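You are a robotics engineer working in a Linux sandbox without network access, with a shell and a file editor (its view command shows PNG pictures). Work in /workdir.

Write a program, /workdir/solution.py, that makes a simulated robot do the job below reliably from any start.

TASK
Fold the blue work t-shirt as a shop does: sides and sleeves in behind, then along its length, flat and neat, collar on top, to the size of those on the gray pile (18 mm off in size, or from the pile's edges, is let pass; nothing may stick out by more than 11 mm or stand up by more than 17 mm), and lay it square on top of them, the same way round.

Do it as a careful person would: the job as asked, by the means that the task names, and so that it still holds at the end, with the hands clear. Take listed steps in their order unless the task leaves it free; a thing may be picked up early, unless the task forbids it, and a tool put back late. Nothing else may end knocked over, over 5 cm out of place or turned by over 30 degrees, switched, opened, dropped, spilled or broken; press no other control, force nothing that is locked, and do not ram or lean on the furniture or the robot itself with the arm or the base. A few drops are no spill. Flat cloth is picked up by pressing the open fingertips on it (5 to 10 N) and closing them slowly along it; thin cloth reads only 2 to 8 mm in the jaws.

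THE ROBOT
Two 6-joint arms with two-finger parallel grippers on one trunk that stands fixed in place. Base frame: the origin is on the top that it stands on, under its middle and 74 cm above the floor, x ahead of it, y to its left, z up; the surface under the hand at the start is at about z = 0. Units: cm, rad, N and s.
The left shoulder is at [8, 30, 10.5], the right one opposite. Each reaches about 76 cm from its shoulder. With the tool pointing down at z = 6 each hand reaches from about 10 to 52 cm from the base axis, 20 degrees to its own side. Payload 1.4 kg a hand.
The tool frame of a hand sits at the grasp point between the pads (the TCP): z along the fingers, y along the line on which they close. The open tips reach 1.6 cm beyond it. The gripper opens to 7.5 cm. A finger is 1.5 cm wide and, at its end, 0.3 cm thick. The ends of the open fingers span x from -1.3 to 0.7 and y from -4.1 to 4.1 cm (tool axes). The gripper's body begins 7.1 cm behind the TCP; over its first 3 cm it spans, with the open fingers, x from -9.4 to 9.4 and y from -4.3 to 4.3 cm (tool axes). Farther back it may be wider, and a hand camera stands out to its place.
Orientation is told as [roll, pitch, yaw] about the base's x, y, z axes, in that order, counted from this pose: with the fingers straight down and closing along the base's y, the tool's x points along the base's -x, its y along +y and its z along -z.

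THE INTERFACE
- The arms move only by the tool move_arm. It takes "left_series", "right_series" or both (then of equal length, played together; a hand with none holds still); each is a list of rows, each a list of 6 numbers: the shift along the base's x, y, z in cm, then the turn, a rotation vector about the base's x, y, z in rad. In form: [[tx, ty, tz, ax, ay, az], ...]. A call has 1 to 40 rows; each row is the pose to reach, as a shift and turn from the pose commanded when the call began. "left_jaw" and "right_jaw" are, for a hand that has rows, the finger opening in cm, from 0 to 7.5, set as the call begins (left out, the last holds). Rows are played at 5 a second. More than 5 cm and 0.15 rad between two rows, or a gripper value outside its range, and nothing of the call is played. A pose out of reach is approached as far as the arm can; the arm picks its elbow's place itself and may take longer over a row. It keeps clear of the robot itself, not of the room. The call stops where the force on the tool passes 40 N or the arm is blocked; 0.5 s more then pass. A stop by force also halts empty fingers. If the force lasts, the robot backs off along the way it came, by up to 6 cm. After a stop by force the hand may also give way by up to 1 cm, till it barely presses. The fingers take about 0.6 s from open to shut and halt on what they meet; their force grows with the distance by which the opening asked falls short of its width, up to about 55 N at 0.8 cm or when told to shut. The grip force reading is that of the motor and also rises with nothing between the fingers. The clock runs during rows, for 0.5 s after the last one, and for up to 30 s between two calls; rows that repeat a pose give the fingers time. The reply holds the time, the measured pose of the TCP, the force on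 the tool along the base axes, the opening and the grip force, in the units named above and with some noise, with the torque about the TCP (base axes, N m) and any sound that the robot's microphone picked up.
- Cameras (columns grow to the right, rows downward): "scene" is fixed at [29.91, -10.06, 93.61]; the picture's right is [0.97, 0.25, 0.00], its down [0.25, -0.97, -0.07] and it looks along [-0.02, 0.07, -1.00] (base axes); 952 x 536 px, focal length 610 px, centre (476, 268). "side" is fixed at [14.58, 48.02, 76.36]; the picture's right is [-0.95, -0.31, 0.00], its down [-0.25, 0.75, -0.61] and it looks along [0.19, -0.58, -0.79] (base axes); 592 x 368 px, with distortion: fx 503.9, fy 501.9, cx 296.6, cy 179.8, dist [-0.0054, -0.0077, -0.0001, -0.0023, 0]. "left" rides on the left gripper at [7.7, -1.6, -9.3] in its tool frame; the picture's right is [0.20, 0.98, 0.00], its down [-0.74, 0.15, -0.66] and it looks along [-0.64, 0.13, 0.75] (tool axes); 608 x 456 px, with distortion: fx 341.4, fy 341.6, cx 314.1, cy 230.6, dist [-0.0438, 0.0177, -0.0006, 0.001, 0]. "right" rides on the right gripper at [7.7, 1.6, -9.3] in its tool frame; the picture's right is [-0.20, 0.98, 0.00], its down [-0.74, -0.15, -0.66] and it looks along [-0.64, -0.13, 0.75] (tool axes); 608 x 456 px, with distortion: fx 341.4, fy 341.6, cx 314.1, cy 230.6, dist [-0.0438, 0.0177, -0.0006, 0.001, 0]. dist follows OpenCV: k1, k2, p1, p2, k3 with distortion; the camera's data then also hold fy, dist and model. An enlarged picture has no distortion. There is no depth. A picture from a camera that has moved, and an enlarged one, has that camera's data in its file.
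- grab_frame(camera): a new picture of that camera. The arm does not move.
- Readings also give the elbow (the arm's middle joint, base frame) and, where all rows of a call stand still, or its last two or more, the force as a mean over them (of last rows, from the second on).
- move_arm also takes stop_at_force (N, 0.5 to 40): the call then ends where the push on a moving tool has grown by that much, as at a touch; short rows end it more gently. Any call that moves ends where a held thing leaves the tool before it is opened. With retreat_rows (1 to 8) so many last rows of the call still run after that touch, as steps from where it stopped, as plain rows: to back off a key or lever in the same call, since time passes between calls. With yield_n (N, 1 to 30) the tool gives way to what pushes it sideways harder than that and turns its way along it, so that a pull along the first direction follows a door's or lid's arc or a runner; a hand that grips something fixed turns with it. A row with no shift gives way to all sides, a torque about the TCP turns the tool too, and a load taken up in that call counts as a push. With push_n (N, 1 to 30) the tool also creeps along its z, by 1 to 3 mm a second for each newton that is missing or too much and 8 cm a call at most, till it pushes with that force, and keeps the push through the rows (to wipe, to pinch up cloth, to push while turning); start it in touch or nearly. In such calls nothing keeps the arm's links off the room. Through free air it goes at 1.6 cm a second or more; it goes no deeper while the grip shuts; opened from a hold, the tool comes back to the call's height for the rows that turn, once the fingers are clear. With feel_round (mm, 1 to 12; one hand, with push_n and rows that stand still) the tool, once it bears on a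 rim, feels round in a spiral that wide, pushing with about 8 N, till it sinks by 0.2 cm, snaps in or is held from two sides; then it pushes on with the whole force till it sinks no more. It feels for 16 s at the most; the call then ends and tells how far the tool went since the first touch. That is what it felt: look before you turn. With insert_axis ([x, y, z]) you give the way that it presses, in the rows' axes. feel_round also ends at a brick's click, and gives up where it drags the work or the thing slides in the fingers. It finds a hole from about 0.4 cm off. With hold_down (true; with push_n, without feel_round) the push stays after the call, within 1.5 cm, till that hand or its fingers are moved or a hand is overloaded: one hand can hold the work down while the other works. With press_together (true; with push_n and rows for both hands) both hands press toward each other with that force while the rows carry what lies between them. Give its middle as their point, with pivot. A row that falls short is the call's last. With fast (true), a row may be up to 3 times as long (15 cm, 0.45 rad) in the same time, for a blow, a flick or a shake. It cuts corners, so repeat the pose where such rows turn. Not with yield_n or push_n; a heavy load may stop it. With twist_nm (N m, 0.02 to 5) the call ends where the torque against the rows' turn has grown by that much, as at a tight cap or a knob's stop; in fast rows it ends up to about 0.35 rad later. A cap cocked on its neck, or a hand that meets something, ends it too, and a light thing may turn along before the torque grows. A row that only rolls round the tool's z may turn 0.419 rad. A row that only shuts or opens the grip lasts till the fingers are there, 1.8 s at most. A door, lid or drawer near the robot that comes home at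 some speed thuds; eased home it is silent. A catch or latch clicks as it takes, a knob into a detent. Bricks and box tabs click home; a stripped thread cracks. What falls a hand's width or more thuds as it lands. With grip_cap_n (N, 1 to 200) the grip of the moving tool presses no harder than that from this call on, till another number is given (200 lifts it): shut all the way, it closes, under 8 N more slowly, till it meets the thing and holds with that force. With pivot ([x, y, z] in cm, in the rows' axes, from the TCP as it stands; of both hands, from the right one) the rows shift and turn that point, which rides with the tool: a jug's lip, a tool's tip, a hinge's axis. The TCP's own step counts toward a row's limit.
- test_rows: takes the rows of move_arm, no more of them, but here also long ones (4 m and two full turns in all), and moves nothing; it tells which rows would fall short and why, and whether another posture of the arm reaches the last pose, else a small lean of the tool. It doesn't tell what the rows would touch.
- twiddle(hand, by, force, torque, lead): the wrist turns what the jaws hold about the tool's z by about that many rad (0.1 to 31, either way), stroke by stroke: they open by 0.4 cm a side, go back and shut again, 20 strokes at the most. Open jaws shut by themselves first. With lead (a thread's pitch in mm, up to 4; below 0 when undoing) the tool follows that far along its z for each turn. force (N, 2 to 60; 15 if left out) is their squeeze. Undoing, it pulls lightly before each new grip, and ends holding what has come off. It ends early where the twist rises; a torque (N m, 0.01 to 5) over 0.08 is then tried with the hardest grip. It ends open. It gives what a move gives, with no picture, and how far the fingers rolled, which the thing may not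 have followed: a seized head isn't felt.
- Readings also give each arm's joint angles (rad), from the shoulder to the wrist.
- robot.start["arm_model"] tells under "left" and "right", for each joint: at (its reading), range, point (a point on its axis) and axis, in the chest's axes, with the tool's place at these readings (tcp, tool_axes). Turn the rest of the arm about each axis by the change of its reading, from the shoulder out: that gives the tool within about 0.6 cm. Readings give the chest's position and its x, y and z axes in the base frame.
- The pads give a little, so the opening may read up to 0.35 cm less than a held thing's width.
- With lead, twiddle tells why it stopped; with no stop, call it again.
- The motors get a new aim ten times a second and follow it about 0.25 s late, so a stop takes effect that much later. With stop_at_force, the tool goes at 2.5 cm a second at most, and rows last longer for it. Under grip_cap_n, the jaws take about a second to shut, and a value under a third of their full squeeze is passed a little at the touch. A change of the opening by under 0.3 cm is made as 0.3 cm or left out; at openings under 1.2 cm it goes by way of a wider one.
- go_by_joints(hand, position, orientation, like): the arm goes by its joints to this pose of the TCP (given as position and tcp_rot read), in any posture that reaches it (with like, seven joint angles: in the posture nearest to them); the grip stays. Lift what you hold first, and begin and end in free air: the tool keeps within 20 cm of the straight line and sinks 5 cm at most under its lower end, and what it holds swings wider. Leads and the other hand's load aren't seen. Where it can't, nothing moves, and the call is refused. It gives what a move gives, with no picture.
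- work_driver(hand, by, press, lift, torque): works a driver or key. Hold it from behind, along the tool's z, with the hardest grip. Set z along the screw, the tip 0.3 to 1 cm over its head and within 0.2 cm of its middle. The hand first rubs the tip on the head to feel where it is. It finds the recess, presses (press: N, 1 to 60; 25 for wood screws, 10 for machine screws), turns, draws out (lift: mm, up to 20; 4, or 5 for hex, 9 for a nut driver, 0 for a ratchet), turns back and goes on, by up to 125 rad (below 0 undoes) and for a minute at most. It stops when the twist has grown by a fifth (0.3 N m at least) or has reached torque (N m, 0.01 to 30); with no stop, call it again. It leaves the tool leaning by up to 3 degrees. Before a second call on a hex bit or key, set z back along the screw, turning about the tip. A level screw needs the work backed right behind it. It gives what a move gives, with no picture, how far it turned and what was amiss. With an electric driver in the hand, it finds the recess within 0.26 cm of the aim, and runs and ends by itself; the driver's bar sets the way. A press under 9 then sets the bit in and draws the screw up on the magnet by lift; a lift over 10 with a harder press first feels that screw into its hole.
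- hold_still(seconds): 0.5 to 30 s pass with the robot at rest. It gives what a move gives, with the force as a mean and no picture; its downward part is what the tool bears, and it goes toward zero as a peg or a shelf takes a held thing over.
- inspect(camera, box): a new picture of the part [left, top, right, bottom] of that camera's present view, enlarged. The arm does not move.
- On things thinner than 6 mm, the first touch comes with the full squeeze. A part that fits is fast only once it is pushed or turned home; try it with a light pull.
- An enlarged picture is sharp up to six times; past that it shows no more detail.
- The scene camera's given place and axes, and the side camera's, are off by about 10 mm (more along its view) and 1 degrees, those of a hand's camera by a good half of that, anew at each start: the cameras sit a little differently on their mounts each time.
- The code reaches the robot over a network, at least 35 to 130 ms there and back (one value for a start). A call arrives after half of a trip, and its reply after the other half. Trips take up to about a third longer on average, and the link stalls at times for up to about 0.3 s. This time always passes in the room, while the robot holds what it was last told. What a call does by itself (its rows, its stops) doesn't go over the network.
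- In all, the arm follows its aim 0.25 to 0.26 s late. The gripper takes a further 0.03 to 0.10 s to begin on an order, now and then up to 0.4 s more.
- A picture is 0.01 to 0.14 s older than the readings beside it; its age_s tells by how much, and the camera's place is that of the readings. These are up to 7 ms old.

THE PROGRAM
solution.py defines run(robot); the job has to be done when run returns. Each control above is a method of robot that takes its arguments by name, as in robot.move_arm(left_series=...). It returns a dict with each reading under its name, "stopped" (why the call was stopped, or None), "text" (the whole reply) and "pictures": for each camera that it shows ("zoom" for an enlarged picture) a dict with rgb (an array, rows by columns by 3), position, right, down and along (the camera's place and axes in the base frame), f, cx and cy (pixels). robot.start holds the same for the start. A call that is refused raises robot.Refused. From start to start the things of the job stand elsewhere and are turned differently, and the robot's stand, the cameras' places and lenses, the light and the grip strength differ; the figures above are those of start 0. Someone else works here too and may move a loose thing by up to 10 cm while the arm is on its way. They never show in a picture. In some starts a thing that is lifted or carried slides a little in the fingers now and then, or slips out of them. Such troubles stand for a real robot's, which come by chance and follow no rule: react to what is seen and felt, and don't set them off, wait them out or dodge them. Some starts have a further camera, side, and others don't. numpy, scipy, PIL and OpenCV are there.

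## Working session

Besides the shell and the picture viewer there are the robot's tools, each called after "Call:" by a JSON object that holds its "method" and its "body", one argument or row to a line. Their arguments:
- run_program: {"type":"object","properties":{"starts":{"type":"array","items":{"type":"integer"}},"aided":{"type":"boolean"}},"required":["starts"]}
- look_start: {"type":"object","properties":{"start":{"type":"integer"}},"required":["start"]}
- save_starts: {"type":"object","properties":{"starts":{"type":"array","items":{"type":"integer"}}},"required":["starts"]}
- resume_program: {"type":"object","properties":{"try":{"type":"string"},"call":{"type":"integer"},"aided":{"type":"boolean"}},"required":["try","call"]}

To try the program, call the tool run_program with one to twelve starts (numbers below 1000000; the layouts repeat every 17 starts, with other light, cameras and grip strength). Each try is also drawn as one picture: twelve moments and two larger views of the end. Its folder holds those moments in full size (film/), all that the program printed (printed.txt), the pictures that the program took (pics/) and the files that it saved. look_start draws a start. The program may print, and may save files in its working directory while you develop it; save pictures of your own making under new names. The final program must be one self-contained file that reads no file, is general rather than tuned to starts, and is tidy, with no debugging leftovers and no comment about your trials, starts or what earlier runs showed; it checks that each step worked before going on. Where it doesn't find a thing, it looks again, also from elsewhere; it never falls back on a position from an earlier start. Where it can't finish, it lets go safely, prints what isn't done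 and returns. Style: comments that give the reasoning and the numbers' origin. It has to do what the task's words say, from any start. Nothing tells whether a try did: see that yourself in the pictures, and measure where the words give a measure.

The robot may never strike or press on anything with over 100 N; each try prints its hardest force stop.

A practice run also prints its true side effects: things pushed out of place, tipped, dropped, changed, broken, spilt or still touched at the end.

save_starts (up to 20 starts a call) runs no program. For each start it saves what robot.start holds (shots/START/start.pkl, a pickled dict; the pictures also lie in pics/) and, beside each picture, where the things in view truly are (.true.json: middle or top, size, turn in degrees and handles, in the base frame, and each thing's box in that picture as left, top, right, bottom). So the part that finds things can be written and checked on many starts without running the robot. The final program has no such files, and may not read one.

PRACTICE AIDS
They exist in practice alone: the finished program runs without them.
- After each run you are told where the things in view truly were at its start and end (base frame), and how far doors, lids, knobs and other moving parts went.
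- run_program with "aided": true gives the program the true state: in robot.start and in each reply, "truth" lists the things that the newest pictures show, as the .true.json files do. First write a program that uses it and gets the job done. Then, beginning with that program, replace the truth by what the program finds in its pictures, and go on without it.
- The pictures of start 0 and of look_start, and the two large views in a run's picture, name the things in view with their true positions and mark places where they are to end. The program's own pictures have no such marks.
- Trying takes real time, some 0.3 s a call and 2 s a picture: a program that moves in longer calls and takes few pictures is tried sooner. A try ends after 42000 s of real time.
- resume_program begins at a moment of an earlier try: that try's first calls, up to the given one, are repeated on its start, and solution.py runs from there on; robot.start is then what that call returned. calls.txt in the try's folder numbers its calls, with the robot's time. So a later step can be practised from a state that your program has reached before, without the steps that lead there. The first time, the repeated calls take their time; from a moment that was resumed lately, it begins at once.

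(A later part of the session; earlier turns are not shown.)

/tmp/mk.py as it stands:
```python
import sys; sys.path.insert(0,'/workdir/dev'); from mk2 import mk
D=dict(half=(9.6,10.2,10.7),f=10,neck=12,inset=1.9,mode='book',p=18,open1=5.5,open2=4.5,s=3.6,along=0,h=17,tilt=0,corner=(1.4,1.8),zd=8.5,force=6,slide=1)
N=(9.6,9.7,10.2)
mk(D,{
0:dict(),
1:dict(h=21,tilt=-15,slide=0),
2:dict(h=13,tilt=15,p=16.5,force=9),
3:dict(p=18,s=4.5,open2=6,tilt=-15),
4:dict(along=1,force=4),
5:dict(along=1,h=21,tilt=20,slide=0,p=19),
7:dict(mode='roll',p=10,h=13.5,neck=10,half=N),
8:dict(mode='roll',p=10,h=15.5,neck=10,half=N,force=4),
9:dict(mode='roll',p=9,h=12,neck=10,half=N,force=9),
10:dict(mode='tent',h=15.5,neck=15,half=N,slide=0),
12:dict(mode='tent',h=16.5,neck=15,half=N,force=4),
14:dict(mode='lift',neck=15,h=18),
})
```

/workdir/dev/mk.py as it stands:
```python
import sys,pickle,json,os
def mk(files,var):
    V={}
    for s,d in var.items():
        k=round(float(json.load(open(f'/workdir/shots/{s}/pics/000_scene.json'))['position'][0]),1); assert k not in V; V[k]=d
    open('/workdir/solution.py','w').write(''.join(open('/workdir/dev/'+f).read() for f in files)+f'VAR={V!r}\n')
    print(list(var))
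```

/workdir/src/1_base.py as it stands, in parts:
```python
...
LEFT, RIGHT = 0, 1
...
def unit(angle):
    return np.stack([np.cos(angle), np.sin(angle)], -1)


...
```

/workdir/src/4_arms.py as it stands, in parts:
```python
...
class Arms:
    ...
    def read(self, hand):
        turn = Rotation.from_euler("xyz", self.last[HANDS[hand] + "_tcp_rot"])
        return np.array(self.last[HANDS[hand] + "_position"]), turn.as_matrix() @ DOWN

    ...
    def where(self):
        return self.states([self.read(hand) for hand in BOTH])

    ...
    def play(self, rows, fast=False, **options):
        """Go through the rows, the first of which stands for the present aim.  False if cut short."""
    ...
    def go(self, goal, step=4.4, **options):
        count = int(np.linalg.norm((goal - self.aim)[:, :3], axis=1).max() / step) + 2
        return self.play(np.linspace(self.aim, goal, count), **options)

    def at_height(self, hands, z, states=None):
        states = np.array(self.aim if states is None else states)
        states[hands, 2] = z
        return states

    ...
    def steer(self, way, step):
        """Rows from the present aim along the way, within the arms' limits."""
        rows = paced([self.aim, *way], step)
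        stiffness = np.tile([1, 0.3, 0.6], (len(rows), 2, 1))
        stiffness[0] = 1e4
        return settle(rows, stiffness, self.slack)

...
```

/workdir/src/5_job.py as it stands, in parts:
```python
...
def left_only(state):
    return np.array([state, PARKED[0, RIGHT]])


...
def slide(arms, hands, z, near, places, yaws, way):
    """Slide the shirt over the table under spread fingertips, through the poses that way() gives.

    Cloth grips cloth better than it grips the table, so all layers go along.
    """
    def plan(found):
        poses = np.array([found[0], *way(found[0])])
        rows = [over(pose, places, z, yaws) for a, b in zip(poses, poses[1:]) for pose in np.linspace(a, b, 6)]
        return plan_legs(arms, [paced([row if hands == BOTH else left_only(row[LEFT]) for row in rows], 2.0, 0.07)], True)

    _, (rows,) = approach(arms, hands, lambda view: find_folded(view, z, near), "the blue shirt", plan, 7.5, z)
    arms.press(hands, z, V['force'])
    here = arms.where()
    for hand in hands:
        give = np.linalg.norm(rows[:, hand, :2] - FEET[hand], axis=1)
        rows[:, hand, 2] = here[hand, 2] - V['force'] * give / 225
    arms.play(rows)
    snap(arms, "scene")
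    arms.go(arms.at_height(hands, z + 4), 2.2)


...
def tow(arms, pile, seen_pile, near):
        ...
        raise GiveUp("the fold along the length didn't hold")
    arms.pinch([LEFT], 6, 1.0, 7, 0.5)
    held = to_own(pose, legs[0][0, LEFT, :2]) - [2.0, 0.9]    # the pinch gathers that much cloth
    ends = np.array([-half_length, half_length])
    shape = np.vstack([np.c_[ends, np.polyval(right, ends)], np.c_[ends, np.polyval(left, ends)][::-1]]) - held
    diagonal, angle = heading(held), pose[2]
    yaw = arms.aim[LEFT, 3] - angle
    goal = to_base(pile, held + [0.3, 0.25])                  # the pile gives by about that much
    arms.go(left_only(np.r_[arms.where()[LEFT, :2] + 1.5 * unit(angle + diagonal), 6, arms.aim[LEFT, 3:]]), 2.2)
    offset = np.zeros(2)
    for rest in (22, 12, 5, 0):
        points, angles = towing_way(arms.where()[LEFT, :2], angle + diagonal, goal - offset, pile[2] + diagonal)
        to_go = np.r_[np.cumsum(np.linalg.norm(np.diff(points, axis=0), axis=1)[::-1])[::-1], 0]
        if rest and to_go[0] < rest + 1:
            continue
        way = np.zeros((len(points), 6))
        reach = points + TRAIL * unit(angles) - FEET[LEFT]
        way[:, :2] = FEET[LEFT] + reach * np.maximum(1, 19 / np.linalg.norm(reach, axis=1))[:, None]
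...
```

```bash
cd /workdir; cat src/2_arm.py; cat src/3_vision.py
```

```text
# ---------------------------------------------------------------- the arms
# A hand's state is (x, y, z, yaw, tilt, lean).  x, y, z is the point between the fingertips.
# A pinch raises a ridge of cloth in the direction yaw; the hand's camera is on the other side.
# tilt points the fingers to the left of the ridge, lean points them along it.

TIP = 1.7                                     # shut fingertips beyond the TCP
DOWN = np.diag([-1.0, 1.0, -1.0])             # the tool's axes at roll = pitch = yaw = 0
# Lengths and ranges are those of robot.start["arm_model"].
FEET = np.array([[6.0, 30.0], [6.0, -30.0]])  # the upright first axes
SHOULDER = np.array([2.0, 10.5])              # outward from that axis, and up
UPPER_ARM, FOREARM, FOREARM_CRANK, WRIST_LINK = 26.4, 25.22, 0.2403, 7.4
WRIST = np.array([-4.4, 0.0, -16.5])          # where the last two axes meet, in the tool's axes
# Balls (x, y, z, radius) that cover the right gripper, in its tool's axes; the left is mirrored.
HAND_BALLS = np.array([
    [-4.4, 0, -16.5, 4.2], [-4.4, 0, -12, 3.6], [-5.5, 0, -8.2, 4], [-2, 0, -8.2, 4],  # body
    [8.6, 1.7, -10.4, 2.2], [3.5, 1, -11, 1.5],                                        # camera
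    [-7.3, 3.2, -6.7, 2.3], [-7.3, -3.2, -6.7, 2.3], [-3.6, 3, -4.2, 2.2], [-3.6, -3, -4.2, 2.2],
    [-0.7, 2.5, -1, 1.8], [-0.7, -2.5, -1, 1.8]])                                      # fingers
RADII = np.r_[HAND_BALLS[:, 3], 4.3, [4.5] * 6]  # then the wrist's motor and the two long links
CAMERA_BALL, WRIST_BALLS = 4, [0, 1, 2, 12]
ELBOW_X = -5.5      # keeps the elbow within the table's back edge, where there is a wall


def tool_axes(state):
    """The tool's x, y and z as columns."""
    (cy, ct, cl), (sy, st, sl) = (np.moveaxis(f(state[..., 3:]), -1, 0) for f in (np.cos, np.sin))
    ridge = np.stack([cy, sy, 0 * cy], -1)
    closing = np.stack([-sy * ct, cy * ct, st], -1)
    down = np.stack([-sy * st, cy * st, -ct], -1)
    cl, sl = cl[..., None], sl[..., None]
    return np.stack([down * sl - ridge * cl, closing, down * cl + ridge * sl], -1)


def slack_turn(hand, tip, frame, slack):
    """Rotation vector from the read to the true hand, about the fingertips.

    slack holds the play of the three wrist joints, whose axes go round with the arm, and then the
    shift in x and y from the read to the true fingertips.
    """
    out = unit(heading(tip[..., :2] - FEET[hand]))
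    side = np.stack([-out[..., 1], out[..., 0], 0 * out[..., 0]], -1)
    fingers = frame[..., 2]
    return slack[0] * np.cross(fingers, side) + slack[1] * side + slack[2] * fingers


def command(hand, state, slack):
    """TCP and axes to ask for, so that the hand truly takes the state."""
    frame = tool_axes(state)
    turn = -slack_turn(hand, state[..., :3], frame, slack)
    frame = Rotation.from_rotvec(turn.reshape(-1, 3)).as_matrix().reshape(frame.shape) @ frame
    return state[..., :3] - np.r_[slack[3:], 0] - TIP * frame[..., 2], frame


def arm_shape(hand, state, slack):
    """Margins to the joints' ends (rad, or dm of reach), the balls, and points up the upper arm."""
    tcp, frame = command(hand, state, slack)
    wrist = tcp + frame @ WRIST
    away = wrist[..., :2] - FEET[hand]
    out, across = unit(heading(away)), unit(heading(away) + np.pi / 2)
    outward, sideways = ((d[..., None] * frame[..., :2, :]).sum(-2) for d in (out, across))
    pitch = np.arctan2(outward[..., 2], -frame[..., 2, 2])
    roll = np.arctan2(sideways[..., 0], sideways[..., 1])

    # Shoulder, elbow and wrist bend in one upright plane: (outward, up) from the shoulder.
    hub = np.stack([np.linalg.norm(away, axis=-1), wrist[..., 2]], -1) - SHOULDER
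    bend = hub + WRIST_LINK * unit(np.pi / 2 + pitch)
    spare = UPPER_ARM + FOREARM - np.linalg.norm(bend, axis=-1)
    span = UPPER_ARM + FOREARM - np.maximum(spare, 1e-6)

    def corner(a, b, opposite):
        return np.arccos(np.clip((a * a + b * b - opposite ** 2) / (2 * a * b), -1, 1))

    def in_room(points):
        points = np.stack(points, -2) + SHOULDER
        return np.concatenate([FEET[hand] + points[..., :1] * out[..., None, :], points[..., 1:]], -1)

    upper = heading(bend) + corner(UPPER_ARM, span, FOREARM)
    fore = upper - np.pi + corner(UPPER_ARM, FOREARM, span) - FOREARM_CRANK
    elbow = UPPER_ARM * unit(upper)
    crank = elbow + FOREARM * np.sin(FOREARM_CRANK) * unit(fore + np.pi / 2)
    gripper = HAND_BALLS[:, :3] * [1, 2 * hand - 1, 1] - [0, 0, TIP]
    balls = np.concatenate([
        state[..., None, :3] + gripper @ np.swapaxes(tool_axes(state), -1, -2),
        in_room([hub + 7.3 * unit(pitch), 0.7 * elbow, elbow]
                + [crank + k * (bend - crank) for k in (0.25, 0.5, 0.75, 1)])], -2)
    joints = [spare / 10, 1.535 - abs(np.pi / 2 - pitch + fore), 2.055 - abs(roll),
              (in_room([elbow, crank])[..., 0].min(-1) - ELBOW_X) / 20]
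    return joints, balls, in_room([0 * elbow - [2, 6]] + [k * elbow for k in np.linspace(0, 1, 7)])


def distances(a, b):
    squares = (a * a).sum(-1)[..., None] + (b * b).sum(-1)[..., None, :] - 2 * a @ np.swapaxes(b, -1, -2)
    return np.sqrt(np.maximum(squares, 0))


def margins(states, slack):
    """How far states (..., both hands, 6) are from each limit; 0.05 is about 3 degrees or 1 cm.

    The robot ends a call where it comes too near itself.  test_rows shows that it wants about
    7.5 cm between a hand and its own upper arm, 8 cm to the post at the origin, and 15 cm from a
    wrist to the other upper arm.  It doesn't allow for the hands' cameras; the balls do.
    """
    shapes = [arm_shape(hand, states[..., hand, :], slack[hand]) for hand in (LEFT, RIGHT)]
    found, count = [], len(HAND_BALLS)
    for hand, (joints, balls, upper_arm) in enumerate(shapes):
        under = np.minimum(states[..., hand, 2], 6)
        found += joints + [
            ((distances(balls[..., :count, :], upper_arm).min(-1) - RADII[:count]).min(-1) - 7.5) / 20,
            ((np.linalg.norm(balls[..., :2], axis=-1) - RADII).min(-1) - 8) / 20,
            (distances(balls[..., WRIST_BALLS, :], shapes[1 - hand][2]).min((-1, -2)) - 15) / 40,
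            (balls[..., CAMERA_BALL, 2] - under - 2.5) / 10]
    between = distances(shapes[LEFT][1], shapes[RIGHT][1]) - RADII - RADII[:, None]
    return np.stack(found + [between.min((-1, -2)) / 20], -1)


def settle(rows, stiffness, slack):
    """Change yaw, tilt and lean of the rows (n, both hands, 6) as little as keeps all margins.

    stiffness is the cost of changing each angle.  Changes are also kept smooth from row to row.
    """
    rows = np.array(rows, float)
    count = len(rows)
    stiffness = np.broadcast_to(stiffness, (count, 2, 3)).ravel()
    steps = np.diff(np.eye(count), axis=0)
    cost = np.kron(steps.T @ steps, np.diag([10.0, 3.0, 20.0] * 2)) + np.diag(stiffness)
    probes = np.zeros((7, 1, 2, 6))
    probes[1:, ..., 3:] = 0.005 * np.eye(6).reshape(6, 1, 2, 3)

    def changed(change):
        return rows + np.concatenate([np.zeros((count, 2, 3)), change.reshape(count, 2, 3)], -1)

    def lack(states, weight):
        return weight * 0.015 * np.logaddexp(0, (0.05 - margins(states, slack)) / 0.015)

    # Gauss-Newton steps, each cut to its best length, with the margins made ever more binding.
    change = np.zeros(6 * count)
    for weight in np.minimum(np.geomspace(1, 100, 16), 15):
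        near = lack(changed(change) + probes, weight)
        slope = np.moveaxis((near[1:] - near[0]) / 0.005, 0, -1)
        gradient = np.einsum("nki,nk->ni", slope, near[0]).ravel() + cost @ change
        step = np.linalg.solve(cost + block_diag(*(np.swapaxes(slope, 1, 2) @ slope + 0.1 * np.eye(6))), gradient)
        tries = change - np.outer([0, 0.1, 0.25, 0.5, 1, 1.5], step)
        lacks = lack(np.array([changed(t) for t in tries]), weight)
        change = tries[np.argmin((lacks ** 2).sum((1, 2)) + ((tries @ cost) * tries).sum(1))]
    return changed(change)


def paced(way, step, turn=0.085):
    """Rows through the way's states, about step cm or turn rad apart, eased at both ends."""
    way = np.asarray(way, float)
    legs = np.diff(way, axis=0)
    lengths = np.maximum(np.linalg.norm(legs[..., :3], axis=-1) / step,
                         np.linalg.norm(legs[..., 3:], axis=-1) / turn).max(1)
    marks = np.r_[0, np.cumsum(lengths + 1e-6)]
    shares = np.ones(int(np.ceil(marks[-1])) + (marks[-1] > 1))
    shares[[0, -1]] = 0.5
    at = np.r_[0, np.cumsum(shares)] / shares.sum() * marks[-1]
    columns = [np.interp(at, marks, column) for column in way.reshape(len(way), -1).T]
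    return np.stack(columns, 1).reshape(-1, 2, 6)


# ---------------------------------------------------------------- the things
# Outlines are measured from pictures, in cm.  A shirt's heading runs from its collar to its hem,
# which on a folded one is from the collar to the fold.

# The spread shirt, from the back of its neck: collar point, shoulder, sleeve, armpit, hem.
HALF_SHIRT = np.array([[0, 0], [-0.15, 2.2], [-0.6, 4.3], [-1.65, 5.8], [-0.5, 6.85], [1.45, 12.1],
                       [3.45, 17.2], [9.55, 27.45], [10.55, 28.15], [20.25, 22.1], [18.65, 18.23],
                       [48.15, 18.23]])
SHIRT = np.vstack([HALF_SHIRT * [1, -1], HALF_SHIRT[:0:-1]])
SHIRT_Z = 0.3

# A gray folded shirt, from its middle; it fills 24.4 by 21.5 cm.
FOLDED = np.array([[10.9, -9.1], [11.6, -3.7], [11.8, 2.3], [11.3, 9.4], [9.3, 9.5], [5.3, 10.2],
                   [-8.2, 10.3], [-9.8, 9.3], [-10.5, 5.7], [-11.8, 4.3], [-11, 0], [-11.6, -2.7],
                   [-11.6, -9.3], [-9.2, -9.3], [-8.3, -10.6], [2.7, -9.9], [8.7, -9.2]])
HALF_SIZE = np.array([12.2, 10.75])
PILE_GEAR = np.array([5.7, -0.7])              # the yellow print on the upper shirt
LOWER_SHIRT = np.array([-0.9, -0.4, rad(-3)])  # the lower shirt's pose in the upper one's axes
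PILE_Z = 4.1


# ---------------------------------------------------------------- pictures

class View:
    """A picture, its camera, and what the robot itself hides in it."""

    def __init__(self, picture, balls, hand=None, tip=None, tool=None, opening=0.0):
        smooth = cv2.GaussianBlur(picture["rgb"].astype(np.float32), (0, 0), 1.0)
        red, green, blue = np.moveaxis(smooth, -1, 0)
        total = red + green + blue + 30    # shares ignore the exposure; 30 drowns the dark noise
        self.red, self.light = red, np.log(total)
        self.blueness = (blue - red) / total    # 0.2 to 0.3 on the shirt, up to 0.13 on the post
        self.blue = self.blueness > 0.1
        self.yellow = (green - blue) / total > 0.17
        self.lens = np.array([[picture["f"], 0, picture["cx"]],
                              [0, picture.get("fy", picture["f"]), picture["cy"]], [0, 0, 1.0]])
        self.distortion = np.array(picture.get("dist", np.zeros(5)), float)
        self.place = np.array(picture["position"], float)
        self.turn = Rotation.from_matrix(np.array([picture[k] for k in ("right", "down", "along")]).T)
        self.told = self.place, self.turn, tip, tool
        self.balls, self.hand, self.tip, self.tool, self.opening = balls, hand, tip, tool, opening

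    def correct(self, mounts, slack):
        """Apply the mount's error (shift and turn; on a hand, in the tool's axes) and the wrist's."""
        place, turn, tip, tool = self.told
        frame, mount = (np.eye(3), mounts[2]) if self.hand is None else (tool, mounts[self.hand])
        self.place, self.turn = place + frame @ mount[:3], Rotation.from_rotvec(frame @ mount[3:]) * turn
        if self.hand is not None:
            wrist = Rotation.from_rotvec(slack_turn(self.hand, tip, tool, slack[self.hand]))
            self.tip, self.tool = tip + np.r_[slack[self.hand, 3:], 0], wrist.as_matrix() @ tool
            self.place, self.turn = self.tip + wrist.apply(self.place - tip), wrist * self.turn
        return self

    def sights(self, pixels):
        """Lines of sight through the pixels, in the camera's axes."""
        if len(pixels) == 0:
            return np.zeros((0, 3))
        flat = cv2.undistortPoints(np.asarray(pixels, float)[:, None], self.lens, self.distortion)
        return np.c_[flat[:, 0], np.ones(len(pixels))]

    def on_level(self, sights, z):
        """Where the lines of sight cross height z, and the pixels per cm there."""
        rays = sights @ self.turn.as_matrix().T
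        depth = (z - self.place[2]) / np.minimum(rays[:, 2], -0.01)
        return self.place[:2] + rays[:, :2] * depth[:, None], self.lens[0, 0] / depth

    def sights_to(self, points, z):
        seen = (np.c_[points, np.broadcast_to(z, len(points))] - self.place) @ self.turn.as_matrix()
        return seen / np.maximum(seen[:, 2:], 1e-3)

    def sample(self, image, points, z):
        """The image's values at base points (..., 2) at height z; NaN outside the picture."""
        sights = self.sights_to(points.reshape(-1, 2), z)
        sights = np.c_[np.clip(sights[:, :2], -1.5, 1.5), np.ones(len(sights))]
        pixels = cv2.projectPoints(sights, np.zeros(3), np.zeros(3), self.lens, self.distortion)[0]
        values = map_coordinates(image.astype(np.float32), pixels[:, 0, ::-1].T, order=1, cval=np.nan)
        return values.reshape(points.shape[:-1])

    def clear(self, sights, room=2):
        """Which lines of sight pass the robot by, with so many cm of room."""
        rays = sights @ self.turn.as_matrix().T
        rays /= np.linalg.norm(rays, axis=1, keepdims=True)
        free = rays[:, 2] < -0.3
        for hand, balls in enumerate(self.balls):
            if hand == self.hand:
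                # Its own fingers make a wedge in the tool's plane x = 0.7.
                eye, way = (self.place - self.tip) @ self.tool, rays @ self.tool
                hit = eye + way * ((0.7 - eye[0]) / np.minimum(way[:, :1], -1e-6))
                free &= (hit[:, 2] > 0.5) | (abs(abs(hit[:, 1]) - self.opening / 2) > 0.5 - hit[:, 2] / 3)
            else:
                miss = np.linalg.norm(np.cross(rays[:, None], balls - self.place), axis=-1)
                free &= (miss > RADII + room).all(1)
        return free

    def blue_edge(self):
        """Lines of sight to the blue cloth's edge, every third pixel, where nothing hides it."""
        mask = cv2.morphologyEx(self.blue.astype(np.uint8), cv2.MORPH_OPEN, np.ones((3, 3)))
        mask = cv2.morphologyEx(mask, cv2.MORPH_CLOSE, np.ones((7, 7)))
        contours = cv2.findContours(mask, cv2.RETR_EXTERNAL, cv2.CHAIN_APPROX_NONE)[0]
        found, steps = [np.zeros((0, 3))], np.arange(-5, 7.1, 0.5)
        for contour in contours:
            points = contour[:, 0].astype(float)
            normals = unit(heading(np.roll(points, -4, 0) - np.roll(points, 4, 0)) + np.pi / 2)[::3]
            points = points[::3]

            def across(image, offsets):
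                at = points[:, None] + normals[:, None] * offsets[:, None]
                return map_coordinates(image.astype(np.float32), [at[..., 1], at[..., 0]], order=1, cval=-1)

            if cv2.contourArea(contour) < 400 or np.percentile(across(self.blueness, steps[:1]), 70) < 0.16:
                continue
            # Colour is blurred more than brightness, so against the table the step in red is used.
            # A step more than 2.5 px out is the rim of a shadow.
            red = across(self.red, steps)
            shift = steps[np.diff(red).argmax(1)] + 0.25
            on_table = (red[:, -1] > 1.8 * red[:, 0] + 15) & (shift < 2.5)
            printed = (across(self.blue | self.yellow, np.arange(6, 20, 2)) > 0.5).sum(1) > 1
            sights = self.sights(points + normals * (shift * on_table)[:, None])
            unhidden = np.where(on_table, self.clear(sights, 0), self.clear(sights))
            found.append(sights[(red.min(1) >= 0) & ~printed & unhidden])
        return np.vstack(found)

    def fingertips(self):
        """Line of sight to the hand's own shut fingertips, if they show against the cloth."""
        rows, columns = np.mgrid[-10:26, -20:21]
        wedge = (rows > 0) & (abs(columns) < 4.5 + 0.33 * rows)
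        left, top = np.int32(self.lens[:2, 2] - [65, 95])    # they are some 45 px above the centre
        window = ~(self.blue | self.yellow)[top:top + 130, left:left + 130]
        fit = cv2.matchTemplate(window.astype(np.float32), wedge.astype(np.float32), cv2.TM_SQDIFF)
        misfit, _, (column, row), _ = cv2.minMaxLoc(fit)
        return self.sights([[left + column + 20, top + row + 10]] if misfit < 0.12 * wedge.size else [])

    def gears(self, z):
        """Middles of the yellow prints, taken to lie at height z, each with whether it is on blue."""
        mask = cv2.morphologyEx(self.yellow.astype(np.uint8), cv2.MORPH_OPEN, np.ones((3, 3)))
        for contour in cv2.findContours(mask, cv2.RETR_EXTERNAL, cv2.CHAIN_APPROX_NONE)[0]:
            rim = self.on_level(self.sights(contour[:, 0]), z)[0]
            middle, radius = cv2.minEnclosingCircle(rim.astype(np.float32))
            if 2.5 < radius < 5.5 and in_work_area(rim).all():    # the print is 7.8 cm across
                around = self.sample(self.blue, middle + 5 * unit(np.arange(0, 6.3, 0.3)), z)
                yield np.array(middle), np.nansum(around) > 5


def in_work_area(points):
    """On the table before the robot; there are blue and yellow things elsewhere in the room."""
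    return (points[:, 0] > 0) & (points[:, 0] < 72) & (abs(points[:, 1]) < 68)


def blue_outline(view, z):
    points = view.on_level(view.blue_edge(), z)[0]
    return points[in_work_area(points)]


def match(polygon, points, guess, widths=(4, 4, 2, 2, 1, 0.7, 0.7)):
    """The pose near guess that lays the polygon on the points, and the share that then fits."""
    change, left = robust_fit(lambda x: outside(polygon, to_own(guess + x, points)), [20, 20, 1], widths)
    return guess + change, np.mean(abs(left) < 1.5 * widths[-1])


def find_spread_shirt(view, polygon=SHIRT, enough=0.65):
    """The shirt's pose, tried from twelve headings, or None."""
    points = blue_outline(view, SHIRT_Z)
    if len(points) < 60:
        return None
    middle = (points.min(0) + points.max(0)) / 2
    tries = [match(polygon, points[::5], np.r_[middle - [23, polygon[:, 1].mean()] @ axes(a), a],
                   (8, 8, 4, 4, 2, 2, 1)) for a in rad(np.arange(-150, 181, 30))]
    pose, share = match(polygon, points, max(tries, key=lambda t: t[1])[0])
    return np.r_[pose[:2], wrap(pose[2])] if share > enough else None


def calibrate(views, shirt):
    """Fit the shirt's pose, the cameras' mounts and the hands' slack to the shirt's known outline.

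    The fingertips, which the hands' cameras see and the readings place, tie it all to the base.
    The spreads are the errors that the robot's description gives.  Returns pose, mounts (left,
    right, scene), slack and the share of the outline that fits.
    """
    edges = [view.blue_edge()[::2] for view in views]
    edges = [e[in_work_area(view.on_level(e, SHIRT_Z)[0])] for view, e in zip(views, edges)]
    tips = [(view, sight) for view in views if view.hand is not None for sight in view.fingertips()]

    def split(x):
        return shirt + x[:3], x[3:21].reshape(3, 6), x[21:].reshape(2, 5)

    def residuals(x):
        pose, mounts, slack = split(x)
        points, scales = zip(*[v.correct(mounts, slack).on_level(e, SHIRT_Z) for v, e in zip(views, edges)])
        found = [outside(SHIRT, to_own(pose, np.vstack(points))) * np.concatenate(scales)]
        for view, sight in tips:
            tip = view.tip + view.tool @ [0.4, 0, 0]    # the tips' corner on the camera's side
            found.append(np.repeat(view.lens @ (view.sights_to([tip[:2]], tip[2])[0] - sight), 6))
        return np.concatenate(found)

    spread = ([3, 3, 0.04] + ([0.4] * 3 + [0.008] * 3) * 2 + [1, 1, 2] + [0.015] * 3
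              + ([0.05] * 3 + [0.3] * 2) * 2)
    x, left = robust_fit(residuals, spread, (40, 40, 20, 15, 8, 8, 4, 4, 3, 3))
    return *split(x), np.mean(abs(left) < 4)


def pile_edges(view, upper, lower, reach):
    """Where the pile's rim shows against the table, looked for within reach of where it is expected.

    Returns rows of: on the upper shirt (0 or 1), the rim's point and normal in that shirt's own
    axes, and the point seen.  Each shirt is taken as its outline at two heights.
    """
    sides = np.roll(FOLDED, -1, 0) - FOLDED
    counts = np.ceil(np.linalg.norm(sides, axis=1) / 0.7).astype(int)
    rim = np.vstack([p + np.outer((np.arange(n) + 0.5) / n, s) for p, s, n in zip(FOLDED, sides, counts)])
    normals = np.repeat(unit(heading(sides) - np.pi / 2), counts, 0)
    levels = [(upper, 3.6), (upper, 2.7), (lower, 1.5), (lower, 0.5)]
    steps, found = np.arange(-reach, reach, 0.08), [np.zeros((0, 7))]
    for pose, z in levels:
        sights = view.sights_to(to_base(pose, rim), z)
        outermost = view.clear(sights)
        for other, other_z in levels:
            outermost &= outside(FOLDED, to_own(other, view.on_level(sights, other_z)[0])) > -0.01
        if outermost.any():
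            points, out = rim[outermost], normals[outermost]
            across = to_base(pose, points[:, None] + out[:, None] * steps[:, None])
            light = view.sample(view.light, across, z)
            rise = np.nan_to_num(light[:, 4:] - light[:, :-4])
            rows, best = np.arange(len(points)), rise.argmax(1) + 2
            near = abs(steps - steps[best, None]) < 0.6
            gray = np.where(near, view.sample(view.blue, across, z), 0).sum(1) < 1
            keep = gray & (rise.max(1) > 0.15)
            found.append(np.c_[np.full(len(points), z > 2), points, out, across[rows, best]][keep])
    return np.vstack(found)


def fit_pile(views, guess, stacked=None, spread=(3, 3, 0.3), reaches=(3.0, 1.5)):
    """The upper gray shirt's pose, and how many cm of rim bear it out.

    stacked is its pose before cloth was drawn over it.  When it is nudged from there, the lower
    shirt goes along by a little over half.
    """
    def lower(upper):
        above = upper if stacked is None else stacked + [0.65, 0.65, 0.5] * (upper - stacked)
        return np.r_[to_base(above, LOWER_SHIRT[:2]), above[2] + LOWER_SHIRT[2]]

    def residuals(x):
        own = np.where(seen[:, :1], to_own(guess + x, seen[:, 5:]), to_own(lower(guess + x), seen[:, 5:]))
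        return ((own - seen[:, 1:3]) * seen[:, 3:5]).sum(1)

    pose, left = guess, np.zeros(0)
    for reach in reaches:
        seen = np.vstack([pile_edges(view, pose, lower(pose), reach) for view in views])
        change, left = robust_fit(residuals, spread, reach * np.array([0.6, 0.4, 0.25, 0.25]))
        pose = guess + change
    return pose, 0.7 * np.sum(abs(left) < 0.35)


def find_pile(view):
    """The pile's pose, from the print that is not on blue and the rim round it, or None."""
    tries = [fit_pile([view], np.r_[gear - PILE_GEAR @ axes(a), a], spread=(1.5, 1.5, 0.2))
             for gear, on_blue in view.gears(PILE_Z) if not on_blue for a in rad(np.arange(-160, 181, 20))]
    pose, support = max(tries, key=lambda t: t[1], default=(None, 0))
    return fit_pile([view], pose, reaches=(1.5, 1.0))[0] if support > 22 else None


def side_line(points, side, start, end):
    """Line (slope, offset) through a side's points between start and end along the own x.

    Points within the line count for less: white lettering on an edge looks like a notch.
    """
    points = points[(points[:, 0] > start) & (points[:, 0] < end) & (points[:, 1] * side > 6)]
    if len(points) < 6 or np.ptp(points[:, 0]) < 0.3 * (end - start):
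        return None
    line = np.polyfit(*points.T, 1)
    for _ in range(5):
        beyond = side * (points[:, 1] - np.polyval(line, points[:, 0]))
        line = np.polyfit(*points.T, 1, w=1 / (1 + np.maximum(beyond / 1.5, -beyond / 0.4) ** 2))
    return line


def square_up(points, pose, half_length):
    """Lay a rectangle on an outline, starting from pose.

    Its heading is the mean of the two sides' and the front edge's.  Returns the pose, the lines of
    the left, right and front edges in its axes, and its half length; or None if an edge is missing.
    """
    for _ in range(4):
        own = to_own(pose, points)
        lines = [side_line(own, side, 4 - half_length, half_length - 1.5) for side in (1, -1)]
        lines.append(side_line(own[:, ::-1], 1, -9, 9))
        back = own[(own[:, 0] < -6) & (abs(own[:, 1]) < 9), 0]
        if any(line is None for line in lines) or len(back) < 6:
            return None
        left, right, front = lines
        half_length = (front[1] - back.min()) / 2
        middle = [front[1] - half_length, (left[1] + right[1]) / 2]
        pose = np.r_[to_base(pose, middle), pose[2] + np.arctan((left[0] + right[0] - front[0]) / 3)]
    return pose, lines, half_length


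def find_folded(view, z, near):
    """square_up() for the blue cloth, wherever it lies, heading within 45 degrees of near."""
    points = blue_outline(view, z)
    if len(points) < 40:
        return None
    angle = rad(cv2.minAreaRect(points.astype(np.float32))[2])
    angle = near + wrap(4 * (angle - near)) / 4
    own = points @ axes(angle).T
    middle = (own.min(0) + own.max(0)) / 2 @ axes(angle)
    return square_up(points, np.r_[middle, angle], np.ptp(own[:, 0]) / 2)


def draped_outline(view, pile):
    """The folded shirt's outline where it lies partly or wholly on the pile.

    Its rim is 1.2 cm above what bears it.  It is stiff enough to stand 1 cm out over the pile's
    edge, and beyond that slopes down by about a half.
    """
    sights = view.blue_edge()
    points = view.on_level(sights, PILE_Z)[0]
    for _ in range(4):
        beyond = outside(FOLDED, to_own(pile, points))
        points = view.on_level(sights, 1.2 + np.clip(PILE_Z - 0.5 * (beyond - 1), 0, PILE_Z))[0]
    return points[in_work_area(points)]
```

```bash
cd /workdir; cat dev/debug.py dev/mk2.py dev/fake2.py dev/off.py dev/pk.py dev/top2.py dev/mont.py
```

```text
# ================================================================ practice hooks
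import json, time, sys, traceback
np.set_printoptions(suppress=True, precision=2, linewidth=220)
V = dict(DEFAULT)
STAGE = ['s', 0]; T0 = time.time(); CALLS = [0]; LASTPILE = {}
def log(*a):
    with open('log.txt', 'a') as f: print(*a, file=f)
def snap(arms, *cams):
    for c in cams:
        try: arms.robot.grab_frame(camera=c)
        except arms.robot.Refused: pass
class Spy:
    def __init__(s, r): s.r = r; s.start = s.last = r.start; s.Refused = r.Refused; s.arms = None; s.moved = True
    def move_arm(s, **a):
        o = s.last = s.r.move_arm(**a); CALLS[0] += 1; s.moved = True; return o
    def grab_frame(s, camera):
        if camera == 'side' and 'side' not in s.start['pictures']: raise s.Refused('none')
        o = s.r.grab_frame(camera=camera); CALLS[0] += 1; p = o['pictures'][camera]
        STAGE[1] += s.moved; s.moved = False; tag = '%s%02d' % tuple(STAGE)
        cv2.imwrite(f'{tag}_{camera}.jpg', p['rgb'][..., ::-1], [1, 95])
        json.dump({**{k: np.asarray(v).tolist() for k, v in p.items() if k != 'rgb'}, 'truth': o.get('truth'), 'mounts': s.arms.mounts.tolist(), 'slack': s.arms.slack.tolist(),
                   'read': {k: np.asarray(v).tolist() for k, v in s.last.items() if k.startswith(('left', 'right'))}}, open(f'{tag}_{camera}.json', 'w'))
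        for t in o.get('truth') or []:
            if 'blue' in t['name'] and camera == 'scene': log('  TRUTH', tag, CALLS[0], json.dumps({k: v for k, v in t.items() if k not in ('box', 'name')}))
            if 'gray' in t['name'] and LASTPILE.get(t['centre'][2] > 2) != (t['centre'], t['yaw']):
                LASTPILE[t['centre'][2] > 2] = (t['centre'], t['yaw']); log('  PILE', tag, t['centre'], t['yaw'] - 90)
        return {k: v for k, v in o.items() if k != 'truth'}
_play = Arms.play
def play(self, rows, fast=False, **kw):
    self.robot.arms = self; m = margins(np.asarray(rows), self.slack); want = np.array(rows[-1]); ok = _play(self, rows, fast, **kw); o = self.last
    who = '<'.join(f.name for f in traceback.extract_stack()[-2:-5:-1])
    log(f"[{CALLS[0]}] {STAGE[0]} {who} n={len(rows)-1} t={o['t']:.1f} real={time.time()-T0:.0f}", '' if m.min() > 0 else f"!! margin {m.min():.2f} at {np.unravel_index(m.argmin(), m.shape)[0]}:{m.min(0).argmin()}")
    for h, x in enumerate(self.where()):
        if np.ptp(np.asarray(rows)[:, h], axis=0).max() > .05 or HANDS[h] + '_jaw' in kw:
            log('    ', HANDS[h], x[:3], np.degrees(x[3:]).round(), 'err', (x - want[h])[:3], 'F', o[HANDS[h] + '_ft_force'], 'w', o[HANDS[h] + '_gripper_width'])
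    extra = [l for l in o['text'].split('\n') if not l.startswith(('left_', 'right_', 't:', 'chest', 'stops so far', 'left joints', 'right joints'))]; extra = [l.replace(' hand out of reach, approached as far as the arm can', '') for l in extra]
    if extra and extra != ['']: log('     !! TEXT', extra)
    return ok
Arms.play = play
def staged(name, letter):
    f = globals()[name]
    def g(*a, **k):
        l = letter(*a) if callable(letter) else letter
        if l != STAGE[0]: STAGE[:] = [l, 0]
        return f(*a, **k)
    globals()[name] = g
staged('fold_side', lambda arms, side, *a: 'a' if side == FAR else 'b'); staged('fold_length', 'c'); staged('measure_pile', 'p'); staged('tow', 'd'); staged('judge', 'e')
_run = run
def run(robot):
    V.update(VAR.get(round(float(robot.start['pictures']['scene']['position'][0]), 2), {})); log(V)
    spy = Spy(robot)
    try: _run(spy)
    except Exception: log('!! CRASH', traceback.format_exc()); raise
    STAGE[:] = ['z', 0]; snap(spy.arms, 'scene', 'side')
import sys,json,glob,pickle
def mk(default,var):
    V={}
    for s,d in var.items():
        k=round(float(pickle.load(open(f'/workdir/shots/{s}/start.pkl','rb'))['pictures']['scene']['position'][0]),2); assert k not in V; V[k]=d
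    open('/workdir/solution.py','w').write(''.join(open(f).read() for f in sorted(glob.glob('/workdir/src/*.py')))+f'\nDEFAULT={default!r}\nVAR={V!r}\n'+open('/workdir/dev/debug.py').read())
    print(list(var))
# dry run of solution.py: perfect arms, a made-up cloth, drawn pictures
import sys,pickle,json,os,copy,time,glob,numpy as np,cv2,importlib.util
from scipy.spatial.transform import Rotation as Rot
class Fake:
    class Refused(Exception): pass
    def __init__(s,n,m):
        s.m=m; s.start=pickle.load(open(f'/workdir/shots/{n}/start.pkl','rb')); s.o={k:copy.deepcopy(v) for k,v in s.start.items() if k!='pictures'}; s.o['text']=''; s.o['stopped']=None; s.start['pictures'].pop('side',None)
        T=sum([json.load(open(f))['things'] for f in sorted(glob.glob(f'/workdir/shots/{n}/pics/000_*.true.json'))],[])
        c=np.array([t for t in T if 'blue' in t['name']][0]['own_corners'])[:,:2]; f=m.heading(c[0]-c[1])+np.pi/2; s.pose=np.r_[(c[0]+c[1])/2-48.15*m.unit(f),f]
        t=[t for t in T if 'gray' in t['name'] and t['centre'][2]>2][0]; s.pile=np.r_[t['centre'][:2],np.radians(t['yaw']-90)]; s.poly=m.SHIRT.copy(); s.stage=0
    def tip(s,h): R=Rot.from_euler('xyz',s.o[h+'_tcp_rot']).as_matrix()@s.m.DOWN; return np.array(s.o[h+'_position'])+1.7*R[:,2],R
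    def move_arm(s,**a):
        o,m=s.o,s.m; was=o['left_gripper_width']; l0=s.tip('left')[0]; r0=s.tip('right')[0]
        for h in ('left','right'):
            r=np.vstack([np.zeros(6),a[h+'_series']]); n=len(r)-1; assert 0<n<=40; k=3 if a.get('fast') else 1
            assert np.linalg.norm(np.diff(r[:,:3],axis=0),axis=1).max()<5*k
            Q=Rot.from_rotvec(r[:,3:]); assert (Q[1:]*Q[:-1].inv()).magnitude().max()<.15*k
            o[h+'_position']=list(np.array(o[h+'_position'])+r[-1,:3]); o[h+'_tcp_rot']=list((Q[-1]*Rot.from_euler('xyz',o[h+'_tcp_rot'])).as_euler('xyz'))
            if h+'_jaw' in a: o[h+'_gripper_width']=max(a[h+'_jaw'],.7 if s.tip(h)[0][2]<4.5 else 0)
        l,r=s.tip('left')[0][:2],s.tip('right')[0][:2]; now=o['left_gripper_width']
        st=m.STAGE[0]; low=s.tip('left')[0][2]<1
        if now>7 and low and l0[2]<1 and n>3:
            f=s.pose[2]+(m.wrap(m.heading(l-r)-m.heading(l0[:2]-r0[:2])) if st=='c' else a['left_series'][-1][5]); s.pose=np.r_[l-m.to_own(s.pose,l0[:2])@m.axes(f),f]
        if was!=.7 and now==.7: s.own=m.to_own(s.pose,[l,r]); s.gb=s.own[0]-[2,.9]
        if was==.7 and now>1 and s.stage<3:
            f=m.wrap(m.heading(l-r)-m.heading(s.own[0]-s.own[1])); s.pose=np.r_[l-(s.own[0]-[2.5*(st in 'gh')*np.sign(s.own[0,0]-10),0])@m.axes(f),f]
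            if st=='a': s.poly[:,1]=np.maximum(s.poly[:,1],-10.3)
            if st=='b': s.poly[:,1]=np.minimum(s.poly[:,1],10.3); s.stage=1
            if st=='g': s.poly[:,0]=np.minimum(s.poly[:,0],s.own[0,0])
            if st=='h': s.poly[:,0]=np.minimum(s.poly[:,0],22.5); s.stage=3
        elif s.stage==3 and was==.7:
            R=np.vstack([np.zeros(6),a['left_series']])[:,:2]; f=s.pose[2]; dg=m.heading(s.gb-[10.4,0])
            for d in np.diff(R,axis=0):
                for _ in range(4): f+=d@m.unit(f+dg+np.pi/2)/17/4
            s.pose=np.r_[l-s.gb@m.axes(f),f]
        o['t']+=n*.2+.6; return dict(o)
    def grab_frame(s,camera):
        m=s.m; s.o['t']+=.13; p=dict(s.start['pictures'][camera]); H,W=p['rgb'].shape[:2]; p.pop('dist',None); p['fy']=p['f']
        if camera!='scene':
            t,R=s.tip(camera); y=1 if camera=='right' else -1; p['position']=t+R@[7.7,1.6*y,-11]
            p['right'],p['down'],p['along']=(R@Rot.from_matrix(np.array([[-.2*y,.98,0],[-.74,-.15*y,-.66],[-.64,-.13*y,.75]]).T).as_matrix()).T
        im=np.full((H,W,3),200,np.uint8); A=np.array([p['right'],p['down'],p['along']])
        def fill(P,z,c):
            P=np.vstack([np.linspace(a,b,12) for a,b in zip(P,np.roll(P,-1,0))]); Y=(np.c_[P,np.full(len(P),z)]-p['position'])@A.T; q=Y[:,:2]/np.maximum(Y[:,2:],1)*p['f']+[p['cx'],p['cy']]; cv2.fillPoly(im,[np.round(q*4).astype(np.int32)],c,8,2)
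        ring=3.8*m.unit(np.arange(0,6.3,.5)); low=np.r_[m.to_base(s.pile,m.LOWER_SHIRT[:2]),s.pile[2]+m.LOWER_SHIRT[2]]
        for q,z in ((low,.5),(low,1.5),(s.pile,2.7),(s.pile,3.6)): fill(m.to_base(q,m.FOLDED),z,(90,90,90))
        fill(m.to_base(s.pile,m.PILE_GEAR+ring),4.1,(230,200,40)); z=5.3 if np.linalg.norm(m.to_base(s.pose,[10,0])-s.pile[:2])<9 else .3+.3*s.stage
        fill(m.to_base(s.pose,s.poly),z,(40,70,130)); fill(m.to_base(s.pose,ring+[16.3,0]),z,(230,200,40))
        if camera!='scene': x=317 if camera=='left' else 311; cv2.fillPoly(im,[np.array([[x-4,190],[x+4,190],[x+92,456],[x-92,456]])],(15,15,15))
        p['rgb']=im; return dict(s.o,pictures={camera:p})
for n in sys.argv[1:]:
    os.makedirs(f'/tmp/f{n}',exist_ok=True); os.chdir(f'/tmp/f{n}'); os.system('rm -f *'); open('log.txt','w')
    sp=importlib.util.spec_from_file_location('sol','/workdir/solution.py'); m=importlib.util.module_from_spec(sp); sp.loader.exec_module(m)
    t=time.process_time(); f=Fake(n,m); m.run(f); print(n,'t',round(f.o['t']),'cpu',round(time.process_time()-t,1),*['\n    '+l.strip()[:150] for l in open('log.txt') if '!!' in l or l.startswith('MOVED')]+[l.strip() for l in open('log.txt') if l.startswith('JUDGE')][:1])
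# offline harness for the perception in src/
import sys,json,glob,os,time,re,pickle
exec(''.join(open(f).read() for f in sorted(glob.glob('/workdir/src/[123]_*.py'))))
np.set_printoptions(suppress=True,precision=2,linewidth=200)
def truth0(n): return sum([json.load(open(f))['things'] for f in sorted(glob.glob(f'/workdir/shots/{n}/pics/000_*.true.json'))],[])
def tblue(T): return [t for t in T if 'blue' in t['name']][0]
def tshirt(T):
    c=np.array(tblue(T)['own_corners'])[:,:2]; f=heading(c[0]-c[1])+np.pi/2; return np.r_[(c[0]+c[1])/2-48.15*unit(f),f]
def tpile(T):
    t=[t for t in T if 'gray' in t['name'] and t['centre'][2]>2]; return np.r_[t[0]['centre'][:2],rad(t[0]['yaw']-90)] if t else None
def mkview(p,o,cam):
    tips=[];tools=[];balls=[]
    for i,h in enumerate(HANDS):
        M=Rotation.from_euler('xyz',o[h+'_tcp_rot']); R=M.as_matrix()@DOWN; tip=np.array(o[h+'_position'])+TIP*R[:,2]; tips.append(tip); tools.append(R)
        balls.append(arm_shape(i,np.r_[tip,M.as_euler('ZXY')*[1,1,-1]],np.zeros(5))[1])
    if cam=='scene': v=View(p,balls)
    else: i=HANDS.index(cam); v=View(p,balls,i,tips[i],tools[i],o[cam+'_gripper_width'])
    v.truth=p.get('truth') or []; v.rgb=p['rgb']; v.tips=tips; return v
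def view(run,tag,cam,cal=None):
    f=f'/workdir/runs/{run}/{tag}_{cam}'
    if not os.path.exists(f+'.json'): return None
    p=json.load(open(f+'.json')); p['rgb']=cv2.imread(f+'.jpg')[...,::-1]; v=mkview(p,p['read'],cam)
    if cal is not None: v.correct(cal[1],cal[2])
    return v
def view0(n):
    o=pickle.load(open(f'/workdir/shots/{n}/start.pkl','rb')); return mkview(o['pictures']['scene'],o,'scene')
def diff(a,b): return None if a is None or b is None else np.r_[to_own(b,a[:2]),np.degrees(wrap(a[2]-b[2]))]
def pix(v,P,z):
    s=v.sights_to(np.asarray(P,float).reshape(-1,2),z); s=np.c_[np.clip(s[:,:2],-1.5,1.5),np.ones(len(s))]
    return cv2.projectPoints(s,np.zeros(3),np.zeros(3),v.lens,v.distortion)[0][:,0] if len(s) else np.zeros((0,2))
def canvas(v): return np.ascontiguousarray((255*(v.rgb[...,::-1]/255.)**.7).astype(np.uint8))
def dots(im,v,P,z,c,r=1):
    for q in pix(v,P,z): cv2.circle(im,(int(round(q[0])),int(round(q[1]))),r,c,-1)
def poly(im,v,P,z,c):
    P=np.asarray(P,float); P=np.vstack([np.linspace(a,b,6) for a,b in zip(P,np.roll(P,-1,0))]); cv2.polylines(im,[np.round(pix(v,P,z)*4).astype(np.int32)],True,c,1,cv2.LINE_AA,2)
def sheet(ims,cols,w,out='/tmp/m.png'):
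    ims=[cv2.resize(i,(w,int(i.shape[0]*w/i.shape[1])),interpolation=cv2.INTER_AREA) for i in ims]; h=max(i.shape[0] for i in ims); ims=[np.pad(i,((0,h-i.shape[0]),(0,0),(0,0))) for i in ims]
    while len(ims)%cols: ims.append(0*ims[0])
    cv2.imwrite(out,np.vstack([np.hstack(ims[i:i+cols]) for i in range(0,len(ims),cols)]))
def view2(d,tag,cam):
    f=f'{d}/{tag}_{cam}' if d.startswith('/') else f'/workdir/runs/{d}/{tag}_{cam}'
    if not os.path.exists(f+'.json'): return None
    p=json.load(open(f+'.json')); p['rgb']=cv2.imread(f+'.jpg')[...,::-1]; v=mkview(p,p['read'],'scene' if cam=='side' else cam); v.name=f.split('/')[-2][4:]+' '+tag
    return v if cam=='side' else v.correct(np.array(p['mounts']),np.array(p['slack']))
# pk.py RUN N... : package shape per stage, in the package's own frame
import re,sys,json,numpy as np
np.set_printoptions(suppress=True,precision=1,linewidth=200)
def unit(a): return np.array([np.cos(a),np.sin(a)])
def frame(a): return np.array([unit(a),unit(a+np.pi/2)])
def shape(t):
    C=np.array(t['corners'])[:,:2]; n=np.array(t['neck'][:2]); c=C.mean(0); f=np.arctan2(*(c-n)[::-1]); L=(C-c)@frame(f).T; M=np.sign(L)
    f+=np.arctan2((M[:,0]*L[:,1]-M[:,1]*L[:,0]).sum(),(M*L).sum()); F=frame(f); L=(C-n)@F.T; o=np.argsort(L[:,0]); sh=L[o[:2]]; fo=L[o[2:]]
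    return c,f,sh[np.argsort(-sh[:,1])],fo[np.argsort(-fo[:,1])],(np.array(t['own_corners'])[:,:2]-n)@F.T
if __name__=='__main__':
  for n in sys.argv[3:]:
    for l in open(f'/workdir/runs/{sys.argv[1]}_start{n}/log.txt'):
        m=re.match(r'  TRUTH (\w+) \d+ (.*)',l)
        if m and re.match(sys.argv[2],m[1]):
            t=json.loads(m[2]); c,f,sh,fo,O=shape(t)
            print(n,m[1],c,round(np.degrees(f)),'sh',*sh,'fold',*fo,'hem',O[1],O[0],'sl %.1f'%(O[3,1]-O[2,1]),'top',t['top_z'])
# top2.py out cols scale hx hy z files... : registered scene views centred on the blue shirt (up = +x, left = +y)
import sys,re; sys.path.insert(0,'/workdir/dev')
from reg import *
if __name__=='__main__':
    out,cols,s=sys.argv[1],int(sys.argv[2]),float(sys.argv[3]); hx,hy,z=map(float,sys.argv[4:7]); ims=[]; F={}
    for f in sys.argv[7:]:
        n=re.search(r'start(\d+)',f)[1]; cam=f[:-4].split('_')[-1]
        if (n,cam) not in F: F[n,cam]=register(n,cam)
        p=F[n,cam](load2(f)); t=blue(list(p['truth'])); c=np.array(t['centre'][:2])
        im=ortho(p,c,np.array([0,-1.]),np.array([1.,0]),(-hy,hy),(-hx,hx),s=s,z=z); im=(255*(im/255.)**.7).astype(np.uint8)
        for q in t['corners']+[t['neck']]: cv2.circle(im,(int((hy-(q[1]-c[1]))*s),int((hx-(q[0]-c[0]))*s)),2,(255,0,0),-1)
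        cv2.putText(im,'/'.join(f.split('/')[-2:])[9:-10]+' '+str(t['top_z']),(3,14),0,.45,(255,0,0),1); ims.append(im)
    while len(ims)%cols: ims.append(0*ims[0])
    Image.fromarray(np.vstack([np.hstack(ims[i:i+cols]) for i in range(0,len(ims),cols)])).save(out)
import sys,glob
from PIL import Image, ImageDraw
# usage: mont.py out cols width files...
out,cols,w=sys.argv[1],int(sys.argv[2]),int(sys.argv[3]); fs=sys.argv[4:]
ims=[Image.open(f).convert('RGB') for f in fs]
ims=[i.resize((w,int(i.height*w/i.width)),Image.LANCZOS) for i in ims]
rows=[ims[i:i+cols] for i in range(0,len(ims),cols)]
M=Image.new('RGB',(w*cols,sum(max(i.height for i in r) for r in rows)));y=0;k=0
for r in rows:
    for j,i in enumerate(r):
        ImageDraw.Draw(i).text((3,3),'/'.join(fs[k].split('/')[-2:])[4:-4],fill=(255,0,0));k+=1
        M.paste(i,(j*w,y))
    y+=max(i.height for i in r)
M.save(out)
```

```bash
cd /workdir; python3 - <<'E'
s=open('src/5_job.py').read()
s=s.replace("    arms.go(arms.at_height(hands, z + 4), 2.2)\n","    arms.play(arms.steer([arms.at_height(hands, z + 4)], 2.2))\n")
s=s.replace("    arms.go(left_only(np.r_[arms.where()[LEFT, :2] + 1.5 * unit(angle + diagonal), 6, arms.aim[LEFT, 3:]]), 2.2)\n","    arms.play(arms.steer([left_only(np.r_[arms.where()[LEFT, :2] + 1.5 * unit(angle + diagonal), 6, arms.aim[LEFT, 3:]])], 2.2))\n")
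open('src/5_job.py','w').write(s)
E
cp /tmp/mk.py dev/mk_run.py; python3 /tmp/mk.py; timeout 500 python3 dev/fake2.py 0 3 10 14
```

```text
[0, 1, 2, 3, 4, 5, 7, 8, 9, 10, 12, 14]
Done: the folded shirt lies on the pile.
0 t 183 cpu 10.0 JUDGE both [ 0.72 -0.12] 1.0 size [24.84 20.9 ]
Done: the folded shirt lies on the pile.
3 t 185 cpu 10.2 JUDGE both [0.79 0.03] 0.5 size [24.82 20.84]
Done: the folded shirt lies on the pile.
10 t 152 cpu 9.3 JUDGE both [1.31 0.43] 1.0 size [25.38 22.89]
Done: the folded shirt lies on the pile.
14 t 167 cpu 10.2 JUDGE both [ 0.89 -0.07] 1.1 size [25.13 21.16]
```

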